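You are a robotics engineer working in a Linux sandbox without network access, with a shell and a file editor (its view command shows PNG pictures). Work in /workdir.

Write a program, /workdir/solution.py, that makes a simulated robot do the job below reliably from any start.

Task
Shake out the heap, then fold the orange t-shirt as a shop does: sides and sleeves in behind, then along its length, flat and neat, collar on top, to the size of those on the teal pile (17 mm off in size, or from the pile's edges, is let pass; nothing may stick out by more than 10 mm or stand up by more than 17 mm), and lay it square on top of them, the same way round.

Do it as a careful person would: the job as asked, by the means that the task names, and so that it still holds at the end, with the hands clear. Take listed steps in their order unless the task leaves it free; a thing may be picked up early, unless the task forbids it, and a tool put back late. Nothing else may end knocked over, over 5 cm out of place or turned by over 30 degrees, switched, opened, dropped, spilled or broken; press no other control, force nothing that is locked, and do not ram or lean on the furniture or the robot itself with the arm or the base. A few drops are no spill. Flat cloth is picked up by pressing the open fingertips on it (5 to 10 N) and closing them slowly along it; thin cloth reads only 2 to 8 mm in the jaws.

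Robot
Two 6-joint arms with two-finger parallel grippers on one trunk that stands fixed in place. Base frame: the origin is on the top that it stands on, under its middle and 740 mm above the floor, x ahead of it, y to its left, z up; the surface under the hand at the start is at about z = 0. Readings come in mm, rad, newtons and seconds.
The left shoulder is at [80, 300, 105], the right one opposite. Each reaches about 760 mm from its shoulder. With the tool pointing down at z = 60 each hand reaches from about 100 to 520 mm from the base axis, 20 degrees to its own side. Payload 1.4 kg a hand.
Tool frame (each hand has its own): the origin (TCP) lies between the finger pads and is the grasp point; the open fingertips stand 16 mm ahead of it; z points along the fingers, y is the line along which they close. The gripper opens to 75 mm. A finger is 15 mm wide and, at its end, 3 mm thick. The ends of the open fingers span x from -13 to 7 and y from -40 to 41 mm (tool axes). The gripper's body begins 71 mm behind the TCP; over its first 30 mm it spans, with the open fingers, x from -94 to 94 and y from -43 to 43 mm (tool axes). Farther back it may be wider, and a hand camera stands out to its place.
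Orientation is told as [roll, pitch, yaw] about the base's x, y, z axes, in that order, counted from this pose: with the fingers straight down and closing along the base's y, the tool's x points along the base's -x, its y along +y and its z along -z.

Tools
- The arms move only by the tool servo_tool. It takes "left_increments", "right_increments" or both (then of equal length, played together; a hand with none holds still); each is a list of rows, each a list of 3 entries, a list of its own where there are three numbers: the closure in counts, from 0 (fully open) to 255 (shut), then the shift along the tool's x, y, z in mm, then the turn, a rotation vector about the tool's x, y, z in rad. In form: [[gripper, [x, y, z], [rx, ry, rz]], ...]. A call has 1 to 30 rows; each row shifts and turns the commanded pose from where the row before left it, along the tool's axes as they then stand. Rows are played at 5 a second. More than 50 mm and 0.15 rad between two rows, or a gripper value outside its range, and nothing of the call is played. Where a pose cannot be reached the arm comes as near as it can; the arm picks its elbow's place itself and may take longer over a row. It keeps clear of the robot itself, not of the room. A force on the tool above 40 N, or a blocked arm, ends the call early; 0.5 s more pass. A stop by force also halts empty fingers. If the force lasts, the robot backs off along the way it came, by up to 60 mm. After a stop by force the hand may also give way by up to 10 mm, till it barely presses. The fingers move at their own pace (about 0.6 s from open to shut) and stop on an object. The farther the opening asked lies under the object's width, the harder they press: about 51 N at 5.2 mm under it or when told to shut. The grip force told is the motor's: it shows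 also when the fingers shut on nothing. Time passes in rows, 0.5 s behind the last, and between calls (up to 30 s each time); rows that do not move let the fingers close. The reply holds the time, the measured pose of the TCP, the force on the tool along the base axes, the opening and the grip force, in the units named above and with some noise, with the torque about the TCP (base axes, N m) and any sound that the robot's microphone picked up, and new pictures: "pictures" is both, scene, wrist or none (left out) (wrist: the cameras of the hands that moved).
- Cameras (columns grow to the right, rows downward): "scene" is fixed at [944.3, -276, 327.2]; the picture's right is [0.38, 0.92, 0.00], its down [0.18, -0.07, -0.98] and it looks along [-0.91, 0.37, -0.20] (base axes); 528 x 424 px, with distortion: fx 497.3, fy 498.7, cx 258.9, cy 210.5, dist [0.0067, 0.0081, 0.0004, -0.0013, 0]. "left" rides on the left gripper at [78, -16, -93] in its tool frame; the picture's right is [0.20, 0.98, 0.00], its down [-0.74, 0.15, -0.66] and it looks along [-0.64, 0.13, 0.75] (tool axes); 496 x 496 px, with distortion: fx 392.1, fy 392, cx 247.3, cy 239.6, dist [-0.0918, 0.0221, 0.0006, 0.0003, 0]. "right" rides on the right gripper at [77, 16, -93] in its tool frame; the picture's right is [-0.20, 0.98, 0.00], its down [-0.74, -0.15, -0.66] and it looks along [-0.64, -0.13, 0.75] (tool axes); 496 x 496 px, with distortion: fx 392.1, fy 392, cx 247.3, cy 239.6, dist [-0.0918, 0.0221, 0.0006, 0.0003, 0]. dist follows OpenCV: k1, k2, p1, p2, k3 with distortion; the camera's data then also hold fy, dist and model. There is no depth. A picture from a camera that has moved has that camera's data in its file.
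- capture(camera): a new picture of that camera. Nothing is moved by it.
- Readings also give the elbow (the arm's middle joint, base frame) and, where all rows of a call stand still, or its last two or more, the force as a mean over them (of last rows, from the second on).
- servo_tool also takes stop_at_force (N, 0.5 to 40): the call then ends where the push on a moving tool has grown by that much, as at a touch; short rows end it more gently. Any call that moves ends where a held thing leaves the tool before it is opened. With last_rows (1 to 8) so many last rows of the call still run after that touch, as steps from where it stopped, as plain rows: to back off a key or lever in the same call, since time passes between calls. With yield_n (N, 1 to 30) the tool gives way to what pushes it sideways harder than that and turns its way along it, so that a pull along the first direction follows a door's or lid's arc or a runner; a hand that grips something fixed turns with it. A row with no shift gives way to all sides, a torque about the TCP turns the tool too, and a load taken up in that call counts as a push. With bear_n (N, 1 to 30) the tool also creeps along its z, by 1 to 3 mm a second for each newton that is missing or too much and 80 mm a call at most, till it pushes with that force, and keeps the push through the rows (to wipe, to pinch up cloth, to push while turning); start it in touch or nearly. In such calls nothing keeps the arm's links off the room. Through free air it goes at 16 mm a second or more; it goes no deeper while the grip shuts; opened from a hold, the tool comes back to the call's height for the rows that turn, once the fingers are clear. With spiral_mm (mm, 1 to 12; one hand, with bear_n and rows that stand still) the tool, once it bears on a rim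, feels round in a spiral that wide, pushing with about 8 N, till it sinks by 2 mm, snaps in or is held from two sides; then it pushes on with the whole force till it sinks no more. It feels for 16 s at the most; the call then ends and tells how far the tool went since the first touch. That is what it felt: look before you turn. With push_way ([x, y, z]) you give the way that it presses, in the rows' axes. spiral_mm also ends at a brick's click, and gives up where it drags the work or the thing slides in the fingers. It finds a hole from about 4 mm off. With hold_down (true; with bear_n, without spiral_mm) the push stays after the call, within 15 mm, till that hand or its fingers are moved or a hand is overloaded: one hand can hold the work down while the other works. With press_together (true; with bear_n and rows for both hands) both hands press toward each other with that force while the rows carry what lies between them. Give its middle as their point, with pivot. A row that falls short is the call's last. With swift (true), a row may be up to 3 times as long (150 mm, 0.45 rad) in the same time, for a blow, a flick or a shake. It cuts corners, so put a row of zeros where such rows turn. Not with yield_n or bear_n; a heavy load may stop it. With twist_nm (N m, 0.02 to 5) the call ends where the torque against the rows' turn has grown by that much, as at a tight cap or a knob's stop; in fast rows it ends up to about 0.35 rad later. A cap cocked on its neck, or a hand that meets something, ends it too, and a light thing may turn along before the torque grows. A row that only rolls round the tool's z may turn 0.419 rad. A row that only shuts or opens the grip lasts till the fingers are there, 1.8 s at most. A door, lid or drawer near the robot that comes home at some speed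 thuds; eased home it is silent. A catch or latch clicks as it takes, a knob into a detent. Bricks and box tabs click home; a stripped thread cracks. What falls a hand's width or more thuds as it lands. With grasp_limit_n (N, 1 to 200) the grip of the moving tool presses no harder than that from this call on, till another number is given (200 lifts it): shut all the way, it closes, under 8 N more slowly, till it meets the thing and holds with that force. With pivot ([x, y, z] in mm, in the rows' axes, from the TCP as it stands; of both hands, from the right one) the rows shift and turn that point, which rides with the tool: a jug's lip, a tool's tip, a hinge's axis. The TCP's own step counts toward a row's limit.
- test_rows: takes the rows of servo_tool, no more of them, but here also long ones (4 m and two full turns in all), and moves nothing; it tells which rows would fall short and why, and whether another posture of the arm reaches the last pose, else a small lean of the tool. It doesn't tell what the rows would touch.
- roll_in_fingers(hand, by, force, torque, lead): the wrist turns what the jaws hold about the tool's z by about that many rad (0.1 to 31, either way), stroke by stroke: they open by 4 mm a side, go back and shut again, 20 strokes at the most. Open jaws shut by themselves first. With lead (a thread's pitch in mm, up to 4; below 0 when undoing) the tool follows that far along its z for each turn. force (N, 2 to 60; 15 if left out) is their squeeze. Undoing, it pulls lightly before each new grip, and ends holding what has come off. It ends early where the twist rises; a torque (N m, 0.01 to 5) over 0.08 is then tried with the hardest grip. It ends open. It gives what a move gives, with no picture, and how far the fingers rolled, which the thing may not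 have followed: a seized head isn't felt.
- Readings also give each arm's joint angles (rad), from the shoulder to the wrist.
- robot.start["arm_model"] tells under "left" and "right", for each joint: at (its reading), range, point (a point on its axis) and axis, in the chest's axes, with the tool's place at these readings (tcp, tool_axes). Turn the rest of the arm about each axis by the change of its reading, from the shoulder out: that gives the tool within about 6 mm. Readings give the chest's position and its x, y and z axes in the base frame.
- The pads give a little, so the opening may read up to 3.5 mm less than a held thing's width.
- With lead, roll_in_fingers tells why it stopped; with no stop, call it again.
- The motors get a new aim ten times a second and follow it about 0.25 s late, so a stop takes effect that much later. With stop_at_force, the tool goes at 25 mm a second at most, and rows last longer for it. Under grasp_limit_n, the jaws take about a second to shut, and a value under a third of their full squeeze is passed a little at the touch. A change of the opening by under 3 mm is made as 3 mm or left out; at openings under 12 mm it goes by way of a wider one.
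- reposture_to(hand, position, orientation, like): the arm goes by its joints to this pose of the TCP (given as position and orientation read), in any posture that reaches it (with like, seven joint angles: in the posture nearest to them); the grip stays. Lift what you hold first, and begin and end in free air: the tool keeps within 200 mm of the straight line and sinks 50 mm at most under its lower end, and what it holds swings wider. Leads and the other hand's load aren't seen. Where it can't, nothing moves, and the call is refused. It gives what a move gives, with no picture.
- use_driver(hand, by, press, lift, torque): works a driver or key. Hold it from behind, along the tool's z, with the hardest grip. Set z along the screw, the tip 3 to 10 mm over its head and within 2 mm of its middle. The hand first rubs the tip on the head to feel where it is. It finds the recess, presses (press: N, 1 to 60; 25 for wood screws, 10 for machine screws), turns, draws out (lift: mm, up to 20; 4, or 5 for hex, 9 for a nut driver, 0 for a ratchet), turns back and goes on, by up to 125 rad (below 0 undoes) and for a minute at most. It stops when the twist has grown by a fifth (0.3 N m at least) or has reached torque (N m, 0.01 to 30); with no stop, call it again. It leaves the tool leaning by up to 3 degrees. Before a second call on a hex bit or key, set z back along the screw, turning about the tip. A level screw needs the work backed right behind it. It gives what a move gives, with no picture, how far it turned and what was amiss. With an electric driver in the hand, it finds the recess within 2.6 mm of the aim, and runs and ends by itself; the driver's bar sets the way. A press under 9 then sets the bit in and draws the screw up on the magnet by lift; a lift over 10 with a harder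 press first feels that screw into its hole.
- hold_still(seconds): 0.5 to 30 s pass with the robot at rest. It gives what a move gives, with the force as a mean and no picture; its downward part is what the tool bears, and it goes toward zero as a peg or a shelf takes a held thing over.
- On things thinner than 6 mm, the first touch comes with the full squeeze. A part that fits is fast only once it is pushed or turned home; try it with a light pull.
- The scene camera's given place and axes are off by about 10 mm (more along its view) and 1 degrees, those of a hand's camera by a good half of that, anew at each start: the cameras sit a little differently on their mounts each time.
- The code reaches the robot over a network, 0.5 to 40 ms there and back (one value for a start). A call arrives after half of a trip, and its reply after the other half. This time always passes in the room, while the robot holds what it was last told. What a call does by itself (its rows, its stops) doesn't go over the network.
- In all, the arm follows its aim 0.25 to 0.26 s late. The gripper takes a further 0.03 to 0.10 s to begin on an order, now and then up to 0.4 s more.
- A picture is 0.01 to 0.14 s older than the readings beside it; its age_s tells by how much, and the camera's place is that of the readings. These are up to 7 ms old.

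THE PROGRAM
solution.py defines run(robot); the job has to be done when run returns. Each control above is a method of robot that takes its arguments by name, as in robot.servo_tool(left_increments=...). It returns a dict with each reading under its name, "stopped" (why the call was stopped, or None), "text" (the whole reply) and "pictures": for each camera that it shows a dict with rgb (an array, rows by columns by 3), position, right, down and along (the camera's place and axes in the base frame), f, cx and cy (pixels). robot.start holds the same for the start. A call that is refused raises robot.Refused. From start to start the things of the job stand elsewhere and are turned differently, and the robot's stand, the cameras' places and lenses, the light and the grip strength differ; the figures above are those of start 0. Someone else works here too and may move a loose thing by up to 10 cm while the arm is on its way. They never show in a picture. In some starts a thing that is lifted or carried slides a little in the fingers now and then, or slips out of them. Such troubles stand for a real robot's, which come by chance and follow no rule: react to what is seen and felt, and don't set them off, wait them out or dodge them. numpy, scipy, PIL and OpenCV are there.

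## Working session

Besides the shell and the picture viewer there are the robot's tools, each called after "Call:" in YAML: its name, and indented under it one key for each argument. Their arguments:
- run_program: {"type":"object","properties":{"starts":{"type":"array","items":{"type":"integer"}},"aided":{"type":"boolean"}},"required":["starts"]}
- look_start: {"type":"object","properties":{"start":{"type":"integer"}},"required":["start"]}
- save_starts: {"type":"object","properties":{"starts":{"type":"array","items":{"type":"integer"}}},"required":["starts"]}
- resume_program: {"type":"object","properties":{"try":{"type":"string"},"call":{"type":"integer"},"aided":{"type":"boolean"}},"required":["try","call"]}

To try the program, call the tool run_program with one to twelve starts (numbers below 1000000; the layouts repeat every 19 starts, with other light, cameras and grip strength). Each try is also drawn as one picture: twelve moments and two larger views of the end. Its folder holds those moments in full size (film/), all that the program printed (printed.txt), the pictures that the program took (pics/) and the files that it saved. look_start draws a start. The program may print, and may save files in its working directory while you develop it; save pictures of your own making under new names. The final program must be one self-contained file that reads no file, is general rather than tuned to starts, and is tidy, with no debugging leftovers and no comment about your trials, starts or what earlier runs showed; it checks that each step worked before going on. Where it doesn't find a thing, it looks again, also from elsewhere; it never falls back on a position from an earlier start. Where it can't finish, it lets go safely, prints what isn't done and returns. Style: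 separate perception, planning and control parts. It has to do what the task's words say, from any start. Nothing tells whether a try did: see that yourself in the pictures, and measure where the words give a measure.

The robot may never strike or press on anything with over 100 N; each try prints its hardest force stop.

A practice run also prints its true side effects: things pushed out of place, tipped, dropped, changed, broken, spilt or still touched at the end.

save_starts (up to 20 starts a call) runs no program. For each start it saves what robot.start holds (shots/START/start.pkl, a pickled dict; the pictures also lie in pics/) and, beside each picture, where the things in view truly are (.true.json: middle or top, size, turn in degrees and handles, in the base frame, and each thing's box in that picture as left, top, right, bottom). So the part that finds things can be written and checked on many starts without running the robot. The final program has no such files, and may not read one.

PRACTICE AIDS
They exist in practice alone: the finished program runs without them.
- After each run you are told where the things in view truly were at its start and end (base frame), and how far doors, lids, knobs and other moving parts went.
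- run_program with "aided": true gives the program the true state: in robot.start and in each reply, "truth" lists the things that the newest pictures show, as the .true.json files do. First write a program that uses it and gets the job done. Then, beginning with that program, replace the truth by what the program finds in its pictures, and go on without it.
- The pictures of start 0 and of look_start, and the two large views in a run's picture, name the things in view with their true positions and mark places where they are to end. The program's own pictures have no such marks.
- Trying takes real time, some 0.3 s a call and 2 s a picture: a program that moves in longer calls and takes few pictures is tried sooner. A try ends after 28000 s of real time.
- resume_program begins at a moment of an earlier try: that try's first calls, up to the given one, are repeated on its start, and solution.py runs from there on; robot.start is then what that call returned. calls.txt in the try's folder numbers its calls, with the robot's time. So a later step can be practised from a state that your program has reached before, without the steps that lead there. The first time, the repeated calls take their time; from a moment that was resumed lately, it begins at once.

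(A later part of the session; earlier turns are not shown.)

```bash
cd /workdir && cat src/b3_moves.py src/b4_room.py
```

```text
# ---------------------------------------------------------------- planning: the hands' courses

SIDES = {"left": 1, "right": -1}


@dataclass
class Jaws:
    """A hand at a side edge of a piece of cloth (side: 1 toward +v, -1 toward -v).

    The tips are at u, z, and v out from the middle. The fingers lean from straight down toward
    the middle, and roll about their own axis. They turn toward +u by toe within the plane of
    the pads, and by skew about the vertical. Care tells how closely these angles have to be met,
    and hold how closely the edge that lies in the fingers has to keep its way.
    """
    frame: Frame
    side: int
    u: float
    v: float
    z: float
    lean: float
    roll: float = 0.0
    toe: float = 0.0
    skew: float = 0.0
    opening: float = 0.0
    care: float = 1.0
    hold: float = 0.0

    def goal(self):
        along, across = Frame(self.frame.origin, self.frame.angle + self.side * self.skew).axes
        ahead, inward = lifted(along, 0), lifted(-self.side * across, 0)
        pointing = np.sin(self.lean) * inward - np.cos(self.lean) * UP
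        pointing = np.cos(self.toe) * pointing + np.sin(self.toe) * ahead
        closing = np.cos(self.lean) * inward + np.sin(self.lean) * UP
        closing = -self.side * (np.cos(self.roll) * closing - np.sin(self.roll) * ahead)
        closing = unit(closing - pointing * (closing @ pointing))
        edge = lifted(self.frame.axes[0], 0)
        edge_in_tool = np.array([cross(closing, pointing), closing, pointing]) @ edge
        return Goal(lifted(self.frame.world([self.u, self.side * self.v]), self.z),
                    [(TOOL_Z, pointing, 30 * self.care), (TOOL_Y, closing, 60 * self.care),
                     (edge_in_tool, edge, self.hold)], self.opening)

    def moved(self, out=0.0, up=0.0):
        """Drawn back along the fingers till it is so much farther out, and raised."""
        return replace(self, u=self.u - out * np.tan(self.skew), v=self.v + out, z=self.z + up)

    def opened(self, opening):
        """At another opening, with the lower fingertip in the same place."""
        half = (opening - self.opening) / 2
        return replace(self.moved(-half * np.cos(self.lean) * np.cos(self.skew), half * np.sin(self.lean)),
                       opening=opening)

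    def toward(self, other, steps):
        """Even steps from here to another pose."""
        def numbers(jaws, angle):
            return np.r_[jaws.frame.origin, angle, jaws.u, jaws.v, jaws.z,
                         jaws.lean, jaws.roll, jaws.toe, jaws.skew, jaws.opening, jaws.care, jaws.hold]

        angle = self.frame.angle
        ends = numbers(self, angle), numbers(other, angle + wrap(other.frame.angle - angle))
        return [Jaws(Frame(row[:2], row[2]), self.side, *row[3:]) for row in np.linspace(*ends, steps + 1)[1:]]


def goals_of(poses):
    return {hand: [jaws.goal() for jaws in course] for hand, course in poses.items()}


def upright(tip, across, opening):
    """Fingers straight down, closing along a level line."""
    return Goal(tip, [(TOOL_Y, lifted(across, 0), 150), (TOOL_Z, -UP, 20)], opening)


class SideFold:
    """One side and its sleeve folded in: the hand pinches the cuff and lays it across the back."""
    CUFF = np.array([119.0, 246.8])         # the place on the cuff's edge that is taken
    OUTWARD = unit([0.54, 0.84])
    SLEEVE = np.array([125.0, 225.0])
    SPAN, MARGIN, EASY = 29.0, 4.0, 15.0
    ORDER = (-1, 1)

    def __init__(self, side):
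        self.side, mirror = side, np.array([1, side])
        self.line, self.land = (90.0, 14.0) if side == self.ORDER[0] else (85.0, 22.0)
        self.outward, self.sleeve = self.OUTWARD * mirror, self.SLEEVE * mirror
        self.inner = self.CUFF * mirror - (self.SPAN + self.MARGIN) * self.outward
        self.edge = np.array([self.outward[1], -self.outward[0]])
        self.onward = self.outward * [-1, 1]

    def grip(self, sleeve, share_open):
        """The inner finger stays in its place while the outer one closes on it."""
        middle = sleeve.world(self.inner + self.outward * self.SPAN * share_open / 2)
        return upright(lifted(middle, 2.0), self.outward @ sleeve.axes, self.SPAN * share_open)

    def course(self, shirt, sleeve, tool, start, held, steps):
        """Goals over the shirt for a tool that stands at the start and holds this point of the pattern."""
        end = shirt.world([held[0] - 15, self.side * (2 * self.line + 10) - held[1]])
        first = bearing(self.edge @ sleeve.axes)
        swing = wrap(bearing((self.edge * [1, -1]) @ shirt.axes) - first)
        edge_in_tool, goals = tool.T @ lifted(heading(first), 0), []
        for time in np.linspace(0, 1, steps + 1)[1:]:
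            share, rise = (1 - np.cos(np.pi * time)) / 2, np.sin(np.pi * time)
            tip = lifted(start + share * (end - start) + 20 * rise * shirt.axes[0], 4 + (self.land - 4) * time + 50 * rise)
            pointing = unit(lifted(np.tan(0.7 * time) * self.onward @ shirt.axes, -1))
            goals.append(Goal(tip, [(edge_in_tool, lifted(heading(first + swing * share), 0), 40),
                                    (TOOL_Z, pointing, 20)]))
        return goals

    def outline(self, shirt):
        """The whole move in a few goals."""
        across = lifted(self.outward @ shirt.axes, 0)
        tool = np.c_[cross(across, -UP), across, -UP]
        return [self.grip(shirt, 0.5)] + self.course(shirt, shirt, tool, shirt.world(self.inner), self.inner, 5)

    def plan(self, postures, shirt, limit):
        """The least cost, and the hand that does it at that."""
        return min((postures.search({hand: self.outline(shirt)}, {}, limit)[0], hand) for hand in HANDS)


class CollarFold:
    """The strip folded in half: both hands pinch its shoulders and take them over to the hem."""
    GRIP_U, LEAN, OPENING, MARGIN, BITE = 48.0, 0.5, 36.0, 7.0, 9.0
    HEIGHT, BEYOND, POWER, EASY = 185.0, 30.0, 1.6, 24.0

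    def __init__(self, strip):
        self.length = strip.length
        self.open = {hand: Jaws(strip.collar, side, self.GRIP_U, strip.width / 2 + self.MARGIN, 1.0, self.LEAN, np.pi)
                     .opened(self.OPENING) for hand, side in SIDES.items()}
        self.held = {hand: replace(jaws, v=strip.width / 2 - self.BITE, z=24.0, lean=0.6, opening=0.0)
                     for hand, jaws in self.open.items()}

    def arch(self, steps):
        """Over to the hem, rolling with the cloth."""
        courses = {hand: [] for hand in HANDS}
        for (hand, held), angle in itertools.product(self.held.items(), np.linspace(0, np.pi, steps + 1)[1:]):
            shape, foot = (2.0, held.z) if angle < np.pi / 2 else (self.POWER, 26.0)
            way = heading(angle) / np.linalg.norm(heading(angle), shape)
            courses[hand].append(replace(
                held, u=held.u + (self.length + self.BEYOND - 2 * held.u) * (1 - way[0]) / 2,
                z=foot + (self.HEIGHT - foot) * way[1], lean=np.interp(angle, [0, 1.57, 3.14], [held.lean, 1.2, 1.15]),
                roll=np.interp(angle, [0, 1.57, 2.3, 3.14], [np.pi, 1.57, 1.1, 0.1])))
        return courses

    def outline(self):
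        arch = self.arch(8)
        return goals_of({hand: [self.open[hand], self.held[hand]] + arch[hand] for hand in HANDS})


class Carry:
    """The packet taken by the middle of its sides and carried slack, so that it hangs as a stiff trough."""
    LEAN, OPENING, GAP, BITE, CREEP = 1.25, 54.0, 12.0, 17.0, 3.0
    GRIP_U, SLACK, HEIGHT, HOLD, EASY = -6.0, 22.0, 140.0, 150.0, 25.0
    LEAD = np.array([6.0, -3.0])            # the packet settles short of where the hands lay it
    TOES = np.arange(-0.6, 0.85, 0.2)

    def __init__(self, arms, packet, pile, toes):
        self.arms, self.edge, self.bite, self.held, laid = arms, {}, {}, {}, {}
        target, half = pile.frame.at(self.LEAD), packet.width / 2
        for hand, toe in toes.items():
            side = SIDES[hand]
            short = np.linalg.norm(arms[hand].overreach(target.world([self.GRIP_U, side * (half - self.BITE)])))
            bite = self.bite[hand] = self.BITE - min(short, 5.0)
            self.edge[hand] = Jaws(packet.frame, side, self.GRIP_U - bite * np.tan(toe), half, 1.0, self.LEAN, skew=toe)
            self.held[hand] = self.edge[hand].moved(-bite, 22.0)
            laid[hand] = Jaws(target, side, self.GRIP_U, half - bite, PILE_TOP + 18, 1.2, toe=toe, care=0.5, hold=self.HOLD)
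        self.laid = self.within_reach(laid)

    @classmethod
    def best_toes(cls, postures, packet, pile):
        """How each hand best stands at its side of the pile: as nearly square as its arm allows."""
        def cost(toes):
            return sum(10 * abs(toe) for toe in toes.values()), postures.search(cls(postures.arms, packet, pile, toes).outline(), {})[0]

        alone = [{toe: cost({hand: toe}) for toe in cls.TOES} for hand in HANDS]
        least = {pair: alone[0][pair[0]][0] + alone[1][pair[1]][0] + max(alone[0][pair[0]][1], alone[1][pair[1]][1])
                 for pair in itertools.product(cls.TOES, repeat=2)}
        lowest, best = np.inf, None
        for pair in sorted(least, key=least.get)[:40]:
            if least[pair] < lowest:
                total = sum(cost(dict(zip(HANDS, pair))))
                if total < lowest:
                    lowest, best = total, dict(zip(HANDS, pair))
        return best

    def within_reach(self, poses):
        """These poses, shifted together as far as it takes for both arms to reach them."""
        shift = sum(self.arms[hand].overreach(jaws.goal().tip) for hand, jaws in poses.items())
        return {hand: replace(jaws, frame=Frame(jaws.frame.origin - shift, jaws.frame.angle)) for hand, jaws in poses.items()}

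    def scooping(self, share_in, up=0.0, share_open=1.0):
        """The hands on their way in from beside the packet to under it."""
        return {hand: replace(edge.moved(self.GAP - share_in * (self.GAP + self.bite[hand] + self.CREEP), up)
                              .opened(self.OPENING * share_open), care=4 if share_open == 1 else 1)
                for hand, edge in self.edge.items()}

    def slack(self, poses, z):
        return self.within_reach({hand: replace(jaws, z=z, v=jaws.v - self.SLACK, lean=0.8, toe=self.laid[hand].toe,
                                                skew=0.0, care=0.4, hold=self.HOLD) for hand, jaws in poses.items()})

    def outline(self):
        up, over = self.slack(self.held, self.HEIGHT), self.slack(self.laid, self.HEIGHT)
        return goals_of({hand: [self.scooping(0)[hand], self.scooping(1)[hand], up[hand]]
                         + up[hand].toward(over[hand], 4) + [laid, replace(laid.moved(40, 10), hold=0.0)]
                         for hand, laid in self.laid.items()})


@dataclass
class Slide:
    """Cloth pressed and taken along over the table from one frame to another.

    Presses: for each hand, its point and the bearing of its fingers' line, in the cloth's frame.
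    """
    start: Frame
    end: Frame
    presses: dict
    z: float
    opening: float = 70.0

    @property
    def radius(self):
        return max(130.0, *(np.linalg.norm(point) for point, _ in self.presses.values()))

    def courses(self, steps):
        return {hand: [upright(lifted(frame.world(point), self.z), heading(frame.angle + line), self.opening)
                       for frame in self.start.toward(self.end, steps)] for hand, (point, line) in self.presses.items()}

    def outline(self):
        return self.courses(2 + int(abs(self.end.angle - self.start.angle) / 0.7))


def pile_as_balls(pile):
    spots = itertools.product(np.linspace(-95, 95, 5), np.linspace(-75, 75, 4))
    return np.array([[*pile.frame.world(spot), PILE_TOP - 25, 30.0] for spot in spots])


# ---------------------------------------------------------------- planning: where the cloth should lie

class Room:
    """Finds places for the cloth: on the table, clear of the robot and the pile, and handy for the arms."""
    PLATE = np.array([[-40, -98], [40, -98], [40, 0], [40, 98], [-40, 98]])
    OVERHANG, CLEAR = 30.0, 8.0

    def __init__(self, arms, shirt):
        self.postures = Postures(arms, body_gap=30.0)
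        pole = Postures.POLE[0, :2] + 45 * heading(np.linspace(-1.5, 1.5, 7)).T
        self.robot = np.vstack([pole] + [arm.foot + self.PLATE for arm in arms.values()])
        self.table = self.taken = np.vstack([self.robot, shirt.world(OUTLINE)])

    def set_pile(self, pile):
        """The table is known to reach all round the robot, the pile and the shirt's first place."""
        corners = pile.frame.world(pile.outline * 1.08)
        self.taken = np.vstack([self.robot, *np.linspace(corners, np.roll(corners, 1, 0), 6)])
        self.table = cv2.convexHull(np.float32(np.vstack([self.table, corners])))[:, 0].astype(float)
        self.postures.obstacles = pile_as_balls(pile)

    def holds(self, frame, outline, clear=CLEAR):
        if nearest_edge(frame.world(outline), self.table)[0].max() > self.OVERHANG:
            return False
        return all(cv2.pointPolygonTest(np.float32(outline), point, True) < -clear
                   for point in frame.local(self.taken).tolist())

    def best_place(self, frame, outline, angles, shifts, strains, limit):
        """The frame in which the greatest of the strains and the way there are least; None if all pass the limit."""
        corners, middle = frame.world(outline), (outline.min(0) + outline.max(0)) / 2
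        places = [Frame(frame.world(middle) + shift, frame.angle + angle).at(-middle)
                  for *shift, angle in itertools.product(shifts, shifts, angles)]
        efforts = np.array([0.15 * np.linalg.norm(place.world(outline) - corners, axis=1).mean() for place in places])
        best, lowest = None, np.inf
        for k in np.argsort(efforts):
            bound = min(limit, lowest - efforts[k] - 3)
            if bound <= 0:
                break
            if self.holds(places[k], outline) and self.holds(frame.toward(places[k], 2)[1], outline, -20.0):
                strain = worst_strain(strains, self.postures, places[k], bound)
                if strain < bound:
                    best, lowest = places[k], strain + efforts[k]
        return best


def side_strain(side):
    """A strain tells how much more a move costs, with the cloth in some frame, than where it is easy."""
    return lambda postures, shirt, limit: SideFold(side).plan(postures, shirt, limit + SideFold.EASY)[0] - SideFold.EASY


def collar_strain(length, width, middle=0.0):
    def strain(postures, frame, limit):
        outline = CollarFold(Piece(frame.at([middle, 0]), length, width)).outline()
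        return postures.search(outline, {}, limit + CollarFold.EASY)[0] - CollarFold.EASY
    return strain


def carry_strain(packet, pile, toes):
    def strain(postures, frame, limit):
        outline = Carry(postures.arms, replace(packet, frame=frame), pile, toes).outline()
        return postures.search(outline, {}, limit + Carry.EASY)[0] - Carry.EASY
    return strain


def tolerant(strain, angle):
    """The strain that is left if the cloth ends up turned by this much either way."""
    def either_way(postures, frame, limit):
        first = strain(postures, frame.at([0, 0], angle), limit)
        return first if first >= limit else max(first, strain(postures, frame.at([0, 0], -angle), limit))
    return either_way


def worst_strain(strains, postures, frame, limit):
    worst = 0.0
    for strain in strains:
        if worst < limit:
            worst = max(worst, strain(postures, frame, limit))
    return worst


def plan_slide(postures, piece, end, z):
    """How a piece is best taken to another frame: pulled by two hands, or else by one that leads it."""
    start, inner = piece.frame, np.array([piece.length, piece.width]) / 2 - 40
    way = start.toward(end, 2)[1].axes @ (end.origin - start.origin)
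    lines, options = np.arange(6) * np.pi / 6, []
    if piece.length < 300:
        options += [(0.0, {hand: (np.zeros(2), line)}) for hand in HANDS for line in lines]
    else:
        points = [inner * (u, v) for u in (-0.8, -0.3, 0.3, 1) for v in ((-1, 1) if piece.width > 250 else (0,))]
        for pair in itertools.permutations(points, 2):
            if np.linalg.norm(pair[0] - pair[1]) > 200:
                pulled = cv2.convexHull(np.float32([*pair, *(point - 10 * way for point in pair)]))
                pushed = [min(0, cv2.pointPolygonTest(pulled, corner, True)) for corner in piece.outline.tolist()]
                options += [(0.2 * np.linalg.norm(pushed), dict(zip(HANDS, zip(pair, (line, line))))) for line in lines[::3]]
        moment = (end.angle - start.angle) * (piece.length ** 2 + piece.width ** 2) / 12
        for point in itertools.product(*np.linspace(-inner, inner, 9).T):
            astray = abs(point[0] * way[1] - point[1] * way[0] - moment) - 0.4 * way @ point
            options += [(170 + 0.5 * astray / max(np.linalg.norm(way), 1.0), {hand: (np.array(point), 0.0)})
                        for hand in HANDS]
    best, lowest = None, np.inf
    for penalty, presses in sorted(options, key=lambda option: option[0]):
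        if penalty < lowest:
            slide = Slide(start, end, presses, z)
            cost = postures.search(slide.outline(), {}, 40.0)[0]
            if cost < 40 and cost + penalty < lowest:
                best, lowest = slide, cost + penalty
    return best
```

```bash
cd /workdir && cat src/b2_plan.py src/c_control.py
```

```text
# ---------------------------------------------------------------- planning: postures

TOOL_X, TOOL_Y, TOOL_Z = np.eye(3)


@dataclass
class Goal:
    """A place for the fingertips, and wishes: (tool axis, way it should point, weight in mm per rad)."""
    tip: np.ndarray
    wishes: list
    opening: float = 0.0
    firm: tuple = (5.0, 5.0, 5.0)

    def shifted(self, offset):
        return replace(self, tip=self.tip + offset)

    def flipped(self):
        """The same goal with the two fingers changed over."""
        return replace(self, wishes=[(axis * [-1, -1, 1], way, weight) for axis, way, weight in self.wishes])


class Body:
    """An arm at given readings as a set of balls, with how the joints move them."""
    HAND = np.array([[-44, 0, -140], [-44, 0, -90], [-60, 22, -85], [-60, -22, -85], [-20, 0, -35],
                     [30, 0, -110], [78, 0, -93], [0, 0, 5]], float)
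    RADII = np.array([45, 45, 65, 54, 36, 36, 40, 50, 40, 40, 40, 45, 45, 45, 45, 35, 35, 22, 15, 30, 12.0])
    MOVED = np.arange(6) < np.array([0, 0, 0, 1, 2, 2, 2, 2, 3, 3, 3, 3, 4] + [6] * 8)[:, None]
    BASE, WRIST = slice(0, 7), slice(12, None)

    def __init__(self, arm, q):
        tcp, tool, points, axes = chain = arm.chain(q)
        rotation, shift = arm.correction(arm.posture(q, chain))
        self.tip, self.tool = rotation @ (tcp + tool @ TIP) + shift, rotation @ tool
        foot, forearm = lifted(arm.foot, 0), points[3] - points[2]
        share = np.array([[0.25], [0.5], [0.75], [1.0]])
        self.balls = np.vstack([foot + [[0, -70, 0], [0, 70, 0], [0, 0, 35]], points[1],
                                points[1] + share * (points[2] - points[1]),
                                points[2] + share * forearm + (1 - share) * 55 * unit(cross(forearm, axes[2])),
                                points[4], tcp + self.HAND @ tool.T])
        self.heights = self.balls @ rotation[2] + shift[2]
        self.motion = cross(axes, self.balls[:, None] - points) * self.MOVED[..., None]
        self.tip_motion, self.axes = cross(axes, self.tip - points), axes


class Postures:
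    """Finds joint readings that meet goals and keep clear of the robot, the table and the pile."""
    POLE = np.array([[14 - 0.084 * z, 0, z, 30] for z in range(0, 560, 40)])
    ARM_GAP, TABLE_GAP, JOINT_GAP = 38.0, 6.0, 0.1
    REACH = 120.0, 800.0

    def __init__(self, arms, body_gap=18.0):
        self.arms, self.body_gap, self.obstacles = arms, body_gap, np.zeros((0, 4))

    def terms(self, q, bodies, goals):
        """Weighted misfits and their slopes by both arms' joints; the hard ones and the soft ones."""
        hard, soft = [], []

        def add(kind, misfit, weight, **slopes_by_hand):
            slope = np.zeros((len(misfit), 12))
            for name, block in slopes_by_hand.items():
                slope[:, 6 * HANDS.index(name):][:, :6] = block
            kind.append(weight * np.c_[misfit, slope])

        def too_near(first, radii, second, gap):
            offset = first[:, None] - second[:, :3]
            distance = np.linalg.norm(offset, axis=2)
            short = distance - radii[:, None] - second[:, 3] - gap
            i, j = np.nonzero(short < 0)
            return i, j, short[i, j], (offset[i, j] / distance[i, j, None])[:, None]

        for hand, goal in goals.items():
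            body, limits = bodies[hand], self.arms[hand].limits
            add(hard, body.tip - goal.tip, np.c_[list(goal.firm)], **{hand: body.tip_motion.T})
            for axis, way, weight in goal.wishes:
                now = body.tool @ axis
                add(soft, now - way, weight, **{hand: cross(body.axes, now).T})
            over = q[hand] - np.clip(q[hand], limits[:, 0] + self.JOINT_GAP, limits[:, 1] - self.JOINT_GAP)
            add(hard, over, 1500, **{hand: np.diag(over != 0)})
            balls, radii, motion = (part[Body.WRIST] for part in (body.balls, Body.RADII, body.motion))
            i, j, short, way = too_near(balls, radii, np.c_[body.balls, Body.RADII][Body.BASE], self.body_gap)
            add(hard, short, 3, **{hand: ((motion[i] - body.motion[j]) * way).sum(2)})
            i, _, short, way = too_near(body.balls[4:], Body.RADII[4:], self.POLE, self.body_gap)
            add(hard, short, 3, **{hand: (body.motion[4:][i] * way).sum(2)})
            i, _, short, way = too_near(balls[:-1], radii[:-1], self.obstacles, self.TABLE_GAP)
            add(hard, short, 3, **{hand: (motion[i] * way).sum(2)})
            short = (body.heights - Body.RADII)[Body.WRIST][:-1] - self.TABLE_GAP
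            add(hard, short[short < 0], 3, **{hand: motion[:-1][short < 0, :, 2]})
        if len(bodies) == 2:
            left, right = bodies["left"], bodies["right"]
            i, j, short, way = too_near(left.balls, Body.RADII, np.c_[right.balls, Body.RADII], self.ARM_GAP)
            add(hard, short, 3, left=(left.motion[i] * way).sum(2), right=-(right.motion[j] * way).sum(2))
        return np.vstack(hard), np.vstack([np.zeros((0, 13))] + soft)

    def solve(self, goals, start, rounds=25, stay=6.0):
        """Readings near the start that meet the goals, how far they miss (about mm), and the wishes' cost.

        Hands that have a start but no goal stand still and are kept clear of.
        """
        q = {hand: np.array(angles, float) for hand, angles in start.items()}
        free = np.repeat([hand in goals for hand in HANDS], 6)
        bodies = {hand: Body(self.arms[hand], q[hand]) for hand in q}
        best, damping = None, 400.0
        for _ in range(rounds):
            hard, soft = self.terms(q, bodies, goals)
            drift = stay * np.concatenate([q[hand] - start[hand] for hand in HANDS if hand in goals])
            cost = hard[:, 0] @ hard[:, 0] + soft[:, 0] @ soft[:, 0] + drift @ drift
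            if best is None or cost < best[0]:
                settled = best is not None and best[0] - cost < 0.01 * cost + 0.02
                best, damping = (cost, q, hard, soft, drift), damping / 3
                if settled:
                    break
            else:
                damping = damping * 6 + 300
            _, q, hard, soft, drift = best
            terms = np.vstack([hard, soft])
            slope = terms[:, 1:][:, free]
            change = np.zeros(12)
            change[free] = -np.linalg.solve(slope.T @ slope + (damping + stay ** 2) * np.eye(free.sum()),
                                            slope.T @ terms[:, 0] + stay * drift)
            change *= min(1.0, 0.35 / max(np.abs(change).max(), 1e-9))
            q = {hand: angles + change[6 * HANDS.index(hand):][:6] for hand, angles in q.items()}
            bodies = {hand: Body(self.arms[hand], q[hand]) if hand in goals else bodies[hand] for hand in q}
        _, q, hard, soft, _ = best
        return q, np.linalg.norm(hard[:, 0]) / 3, np.linalg.norm(soft[:, 0])

    def cleared(self, hand, q):
        """These readings, changed only as far as it takes to keep the arm clear."""
        goal = Goal(self.arms[hand].true_pose(q)[0], [], firm=(0.1, 0.1, 0.1))
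        return self.solve({hand: goal}, {hand: q}, stay=40.0)[0][hand]

    def follow(self, courses, start):
        """Paths along the hands' lists of goals, with the worst miss and the worst cost on the way."""
        paths, q, miss, cost = {hand: [] for hand in courses}, start, 0.0, 0.0
        for goals in zip(*courses.values()):
            q, this_miss, this_cost = self.solve(dict(zip(courses, goals)), q)
            miss, cost = max(miss, this_miss), max(cost, this_cost)
            for hand, goal in zip(courses, goals):
                paths[hand].append((q[hand], goal.opening))
        return paths, miss, cost

    def search(self, courses, others, limit=300.0):
        """The best way to begin these courses: its cost, its readings, and the hands that do it flipped."""
        options, best = {}, (np.inf, None, ())
        for hand, course in courses.items():
            options[hand] = self.beginnings(hand, course, limit)
            if not options[hand]:
                return best
        for choice in sorted(itertools.product(*options.values()), key=lambda parts: max(p[0] for p in parts)):
            if max(part[0] for part in choice) < best[0]:
                start = {**others, **{hand: part[1] for hand, part in zip(courses, choice)}}
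                flipped = [hand for hand, part in zip(courses, choice) if part[2]]
                paths, miss, cost = self.follow({hand: [goal.flipped() if hand in flipped else goal for goal in course]
                                                 for hand, course in courses.items()}, start)
                if 10 * miss + cost < best[0]:
                    best = 10 * miss + cost, {hand: path[0][0] for hand, path in paths.items()}, flipped
        return best

    def beginnings(self, hand, course, limit):
        """Ways for one hand alone to begin a course: (cost, readings, flipped)."""
        arm, first, found = self.arms[hand], course[0], []
        if not all(self.REACH[0] < np.linalg.norm(goal.tip[:2] - arm.foot) < self.REACH[1] for goal in course):
            return found
        rough = replace(first, wishes=[wish for wish in first.wishes if not wish[0][:2].any()])
        q = self.solve({hand: rough}, {hand: arm.seed(first.tip, 0.0)}, stay=1.0)[0][hand]
        _, tool, _, axes = arm.chain(q)
        for flipped in (False, True):
            goals = [goal.flipped() if flipped else goal for goal in course]
            axis, way, _ = next(wish for wish in goals[0].wishes if not wish[0][2])
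            roll = wrap(q[5] + np.arctan2(cross(tool @ axis, way) @ axes[5], (tool @ axis) @ way))
            if abs(roll) < 2.7:
                start, miss, cost = self.solve({hand: goals[0]}, {hand: np.r_[q[:5], roll]}, 40, stay=1.0)
                if 10 * miss + cost < limit:
                    _, miss, cost = self.follow({hand: goals}, start)
                    found.append((10 * miss + cost, start[hand], flipped))
        return [option for option in found if option[0] < limit]

    def transit(self, ends, start, lowest):
        """Paths through free air to the end readings: evenly by the joints, bent round what is in the way."""
        paths, miss, q = {hand: [] for hand in ends}, 0.0, dict(start)
        count = int(max(np.abs(ends[hand] - start[hand]).max() for hand in ends) / 0.25) + 1
        for left in range(count, 1, -1):
            q.update({hand: q[hand] + (ends[hand] - q[hand]) / left for hand in ends})
            tips = {hand: self.arms[hand].true_pose(q[hand])[0] for hand in ends}
            goals = {hand: Goal(lifted(tip, max(tip[2], lowest)), [], firm=(0.1, 0.1, 5.0 * (tip[2] < lowest) + 0.1))
                     for hand, tip in tips.items()}
            q, this_miss, _ = self.solve(goals, q, stay=40.0)
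            miss = max(miss, this_miss)
            for hand in ends:
                paths[hand].append(q[hand])
        return {hand: paths[hand] + [ends[hand]] for hand in ends}, miss


# ---------------------------------------------------------------- control

def other_hand(hand):
    return HANDS[hand == HANDS[0]]


def closure(opening):
    return int(np.clip(round(255 * (1 - opening / FULL_OPEN)), 0, 255))


class Driver:
    """Moves the arms along paths given in true coordinates, and keeps what they report.

    A path is a list of (joint readings, opening in mm), one for each row.
    """
    ROW_MM, ROW_RAD = 48.0, 0.145

    def __init__(self, robot):
        self.robot, self.reply = robot, robot.start
        chest = np.array(self.reply["chest position"])
        self.arms = {hand: Arm(self.reply["arm_model"][hand], chest) for hand in HANDS}
        self.postures, self.aim, self.told = Postures(self.arms), {}, {}
        self.opening = {hand: FULL_OPEN for hand in HANDS}
        for hand in HANDS:
            self.take_up(hand)

    def joints(self, hand):
        return np.array(self.reply[hand + "_joint angles"])[Arm.JOINTS]

    def pose(self, hand):
        return self.arms[hand].true_pose(self.joints(hand))

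    def aimed(self, hand):
        return self.arms[hand].true_pose(self.aim[hand])

    def width(self, hand):
        return self.reply[hand + "_gripper_width"]

    def take_up(self, hand):
        """Count the next rows from where the hand stands."""
        self.aim[hand] = self.joints(hand)
        self.told[hand] = self.arms[hand].chain(self.aim[hand])[:2]

    def rows_between(self, hand, first, second, pace=1.0):
        (p0, r0), (p1, r1) = (self.arms[hand].chain(q)[:2] for q in (first, second))
        return max(np.linalg.norm(p1 - p0) / self.ROW_MM, np.linalg.norm(turn_between(r0, r1)) / self.ROW_RAD) / pace

    def play(self, paths, pictures="none", swift=False, **options):
        """Play the hands' paths together. Returns whether they were played to the end as asked."""
        count = max(len(path) for path in paths.values())
        paths = {hand: path + path[-1:] * (count - len(path)) for hand, path in paths.items()}
        last, steps = {hand: self.aim[hand] for hand in paths}, []
        for k in range(count):
            for parts in itertools.count(1):
                cuts = {hand: np.linspace(last[hand], path[k][0], parts + 1) for hand, path in paths.items()}
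                if all(self.rows_between(hand, *pair, 3 if swift else 1) <= 1
                       for hand, cut in cuts.items() for pair in zip(cut, cut[1:])):
                    break
            steps += [{hand: (cuts[hand][part + 1], path[k][1]) for hand, path in paths.items()} for part in range(parts)]
            last = {hand: path[k][0] for hand, path in paths.items()}
        if swift:
            options["swift"] = True
        for first in range(0, len(steps), 30):
            rows = {hand + "_increments": [self.row(hand, *step[hand]) for step in steps[first:first + 30]]
                    for hand in paths}
            self.reply = self.robot.servo_tool(pictures=pictures if first + 30 >= len(steps) else "none",
                                               **rows, **options)
            short = [hand for hand in paths if hand + " hand out of reach" in self.reply["text"]]
            if short or self.reply["stopped"]:
                for hand in paths if self.reply["stopped"] else short:
                    self.take_up(hand)
                return False
        return True

    def row(self, hand, q, opening):
        (p0, r0), (p1, r1) = self.told[hand], self.arms[hand].chain(q)[:2]
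        self.told[hand], self.aim[hand], self.opening[hand] = (p1, r1), q, opening
        return [closure(opening), (r0.T @ (p1 - p0)).tolist(), (r0.T @ turn_between(r0, r1)).tolist()]

    def travel(self, ends, openings=None, lowest=75.0, pictures="none"):
        """Take empty hands through free air to these readings."""
        routes, _ = self.postures.transit(ends, self.aim, lowest)
        count = len(next(iter(routes.values())))
        paths, last = {hand: [] for hand in ends}, dict(self.aim)
        for k in range(count):
            rows = int(max(self.rows_between(hand, last[hand], routes[hand][k], 2) for hand in ends)) + 1
            for hand in ends:
                opening = (openings or self.opening)[hand]
                paths[hand] += [(q, opening) for q in np.linspace(last[hand], routes[hand][k], rows + 1)[1:]]
                last[hand] = routes[hand][k]
        return self.play({hand: path + path[-1:] * (1 if pictures == "none" else 2) for hand, path in paths.items()},
                         pictures, swift=True)

    def follow(self, courses, pictures="none", **options):
        """Take the hands along lists of goals."""
        paths, miss, _ = self.postures.follow(courses, self.aim)
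        return self.play(paths, pictures, **options) and miss < 8

    def straight(self, hand, tip, rows, opening=None):
        """Goals along a straight line, with the tool as it stands."""
        start, tool = self.aimed(hand)
        wishes = [(TOOL_Y, tool[:, 1], 100), (TOOL_Z, tool[:, 2], 30)]
        return [Goal(place, wishes, self.opening[hand] if opening is None else opening)
                for place in np.linspace(start, tip, rows + 1)[1:]]

    def still(self, hand, rows=1, opening=None):
        return [(self.aim[hand], self.opening[hand] if opening is None else opening)] * rows


class Eyes:
    """Aims the hand cameras and takes views."""
    WRISTS = (1.44, 1.2, 1.9), (1.44, 1.94, -1.9)               # rolled either way, the camera looks down
    ASLANT = (1.44, 0.85, 1.9), (1.2, 1.2, 1.9), (1.44, 1.55, 1.9)
    FREE_RAY = np.array([0.0, -0.25, 1.0])                      # the middle of what the fingers leave free
    PARK = np.array([-0.45, -0.15, 1.6, 1.4, 1.57, 0.0])
    HEIGHT = 410.0

    def __init__(self, driver):
        self.driver, self.mount, self.fingers = driver, {}, {}
        for hand in HANDS:
            place, axes = View(driver.reply["pictures"][hand]).given
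            tcp, tool = driver.told[hand]
            self.mount[hand] = tool.T @ (place - tcp) - TIP, tool.T @ axes

    def posture_for(self, hand, target, wrist):
        """Joint readings, with the wrist's as given, from which the hand's camera looks down on the target."""
        arm, (place, axes) = self.driver.arms[hand], self.mount[hand]

        def misfit(q):
            tip, tool = arm.true_pose(np.r_[q, wrist])
            eye, ray = tip + tool @ place, tool @ axes @ self.FREE_RAY
            hit = eye[:2] - ray[:2] * eye[2] / min(ray[2], -0.2)
            return np.r_[hit - target, 2 * (eye[2] - self.HEIGHT), 3000 * (q[1] - np.clip(q[1], -0.42, 0.45))]

        q = np.array([bearing(target - arm.foot) * arm.axes[0, 2] - 0.35 * np.sign(wrist[2]), -0.2, 1.5])
        for _ in range(12):
            residual, jacobian = slopes(misfit, q)
            q = q - np.clip(np.linalg.lstsq(jacobian, residual, rcond=None)[0], -0.25, 0.25)
        return self.driver.postures.cleared(hand, np.r_[q, wrist])

    def park(self, *hands):
        away = [hand for hand in hands if np.abs(self.driver.aim[hand] - self.PARK).max() > 0.05]
        if away:
            self.driver.travel({hand: self.PARK for hand in away}, dict.fromkeys(away, FULL_OPEN))

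    def look_from(self, postures):
        """Move the given hands to these joint readings and take their cameras' views."""
        driver = self.driver
        if not driver.travel(postures, dict.fromkeys(postures, FULL_OPEN), pictures="wrist"):
            driver.play({hand: driver.still(hand, 2, FULL_OPEN) for hand in postures}, "wrist")
        return [self.view(hand) for hand in postures]

    def view(self, hand):
        driver = self.driver
        view = View(driver.reply["pictures"][hand], driver.arms[hand], driver.joints(hand))
        if hand in self.fingers:
            view.labels[self.fingers[hand]] = HIDDEN
        for other in HANDS:
            tcp, _, points, _ = driver.arms[other].chain(driver.joints(other))
            foot = lifted(points[0], 0)
            view.hide_links([foot, *points[1:3]] if other == hand else [foot, *points[1:], tcp])
        return view

    def look_at(self, hand, target, wrist=WRISTS[0]):
        self.park(other_hand(hand))
        return self.look_from({hand: self.posture_for(hand, np.asarray(target), wrist)})[0]

    def handiest(self, point):
        return min(HANDS, key=lambda hand: abs(np.linalg.norm(point - self.driver.arms[hand].foot) - 390))

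    def look_over(self, points):
        """Views of these points, each by the hand that sees it best; the hand that is out begins."""
        order = sorted(HANDS, key=lambda hand: -np.abs(self.driver.aim[hand] - self.PARK).max())
        return [self.look_at(hand, point) for hand in order for point in points if self.handiest(point) == hand]

    def look_round(self, middle):
        """Views of a folded shirt from three sides, and one from over its far end."""
        hand = self.handiest(middle)
        away = unit(middle - self.driver.arms[hand].foot)
        return ([self.look_at(hand, middle + 15 * away, wrist) for wrist in self.ASLANT]
                + [self.look_at(hand, middle + 120 * away)])

    def sweep(self):
        """Views of all the table within reach."""
        def swung(angle):
            return np.r_[angle, -0.2, 1.45, self.WRISTS[0]]

        self.park(*HANDS)
        views = [view for angle in (-0.9, -0.35, 0.1) for view in self.look_from(dict.fromkeys(HANDS, swung(angle)))]
        for hand in HANDS:
            self.driver.travel({other_hand(hand): swung(-0.6)})
            views += self.look_from({hand: swung(0.6)})
        return views

    def study(self, hand, points):
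        """Views of these points from many postures, high and low, from which the arm's errors show."""
        arm, views = self.driver.arms[hand], []
        reach = np.linalg.norm(points - arm.foot, axis=1)
        for wrist in self.WRISTS:
            views += [self.look_at(hand, points[k], wrist) for k in np.argsort(reach * -wrist[2]) if 230 < reach[k] < 700]
        for k in {np.abs(reach - distance).argmin() for distance in (230, 400, 520)}:
            out = unit(points[k] - arm.foot)
            tip = arm.foot + out * np.clip(reach[k] - 40, 220, 500)
            goal = Goal(lifted(tip, 130), [(TOOL_Y, cross(UP, lifted(out, 0)), 50), (TOOL_Z, unit(lifted(0.42 * out, -1)), 50)])
            q, miss, _ = self.driver.postures.solve({hand: goal}, {hand: arm.seed(tip, 0.0)}, stay=1.0)
            if miss < 2 and reach[k] < 640:
                self.park(other_hand(hand))
                views += self.look_from(q)
        return views

    def learn_fingers(self, views):
        """Blank each hand's own fingers in its views from now on. Returns where their tips show."""
        tips = {}
        for hand in HANDS:
            own = [view for view in views if view.arm is self.driver.arms[hand]]
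            mask, tips[hand] = find_fingers(own)
            self.fingers[hand] = grown(mask, 3)
            for view in own:
                view.labels[self.fingers[hand]] = HIDDEN
        return tips
```

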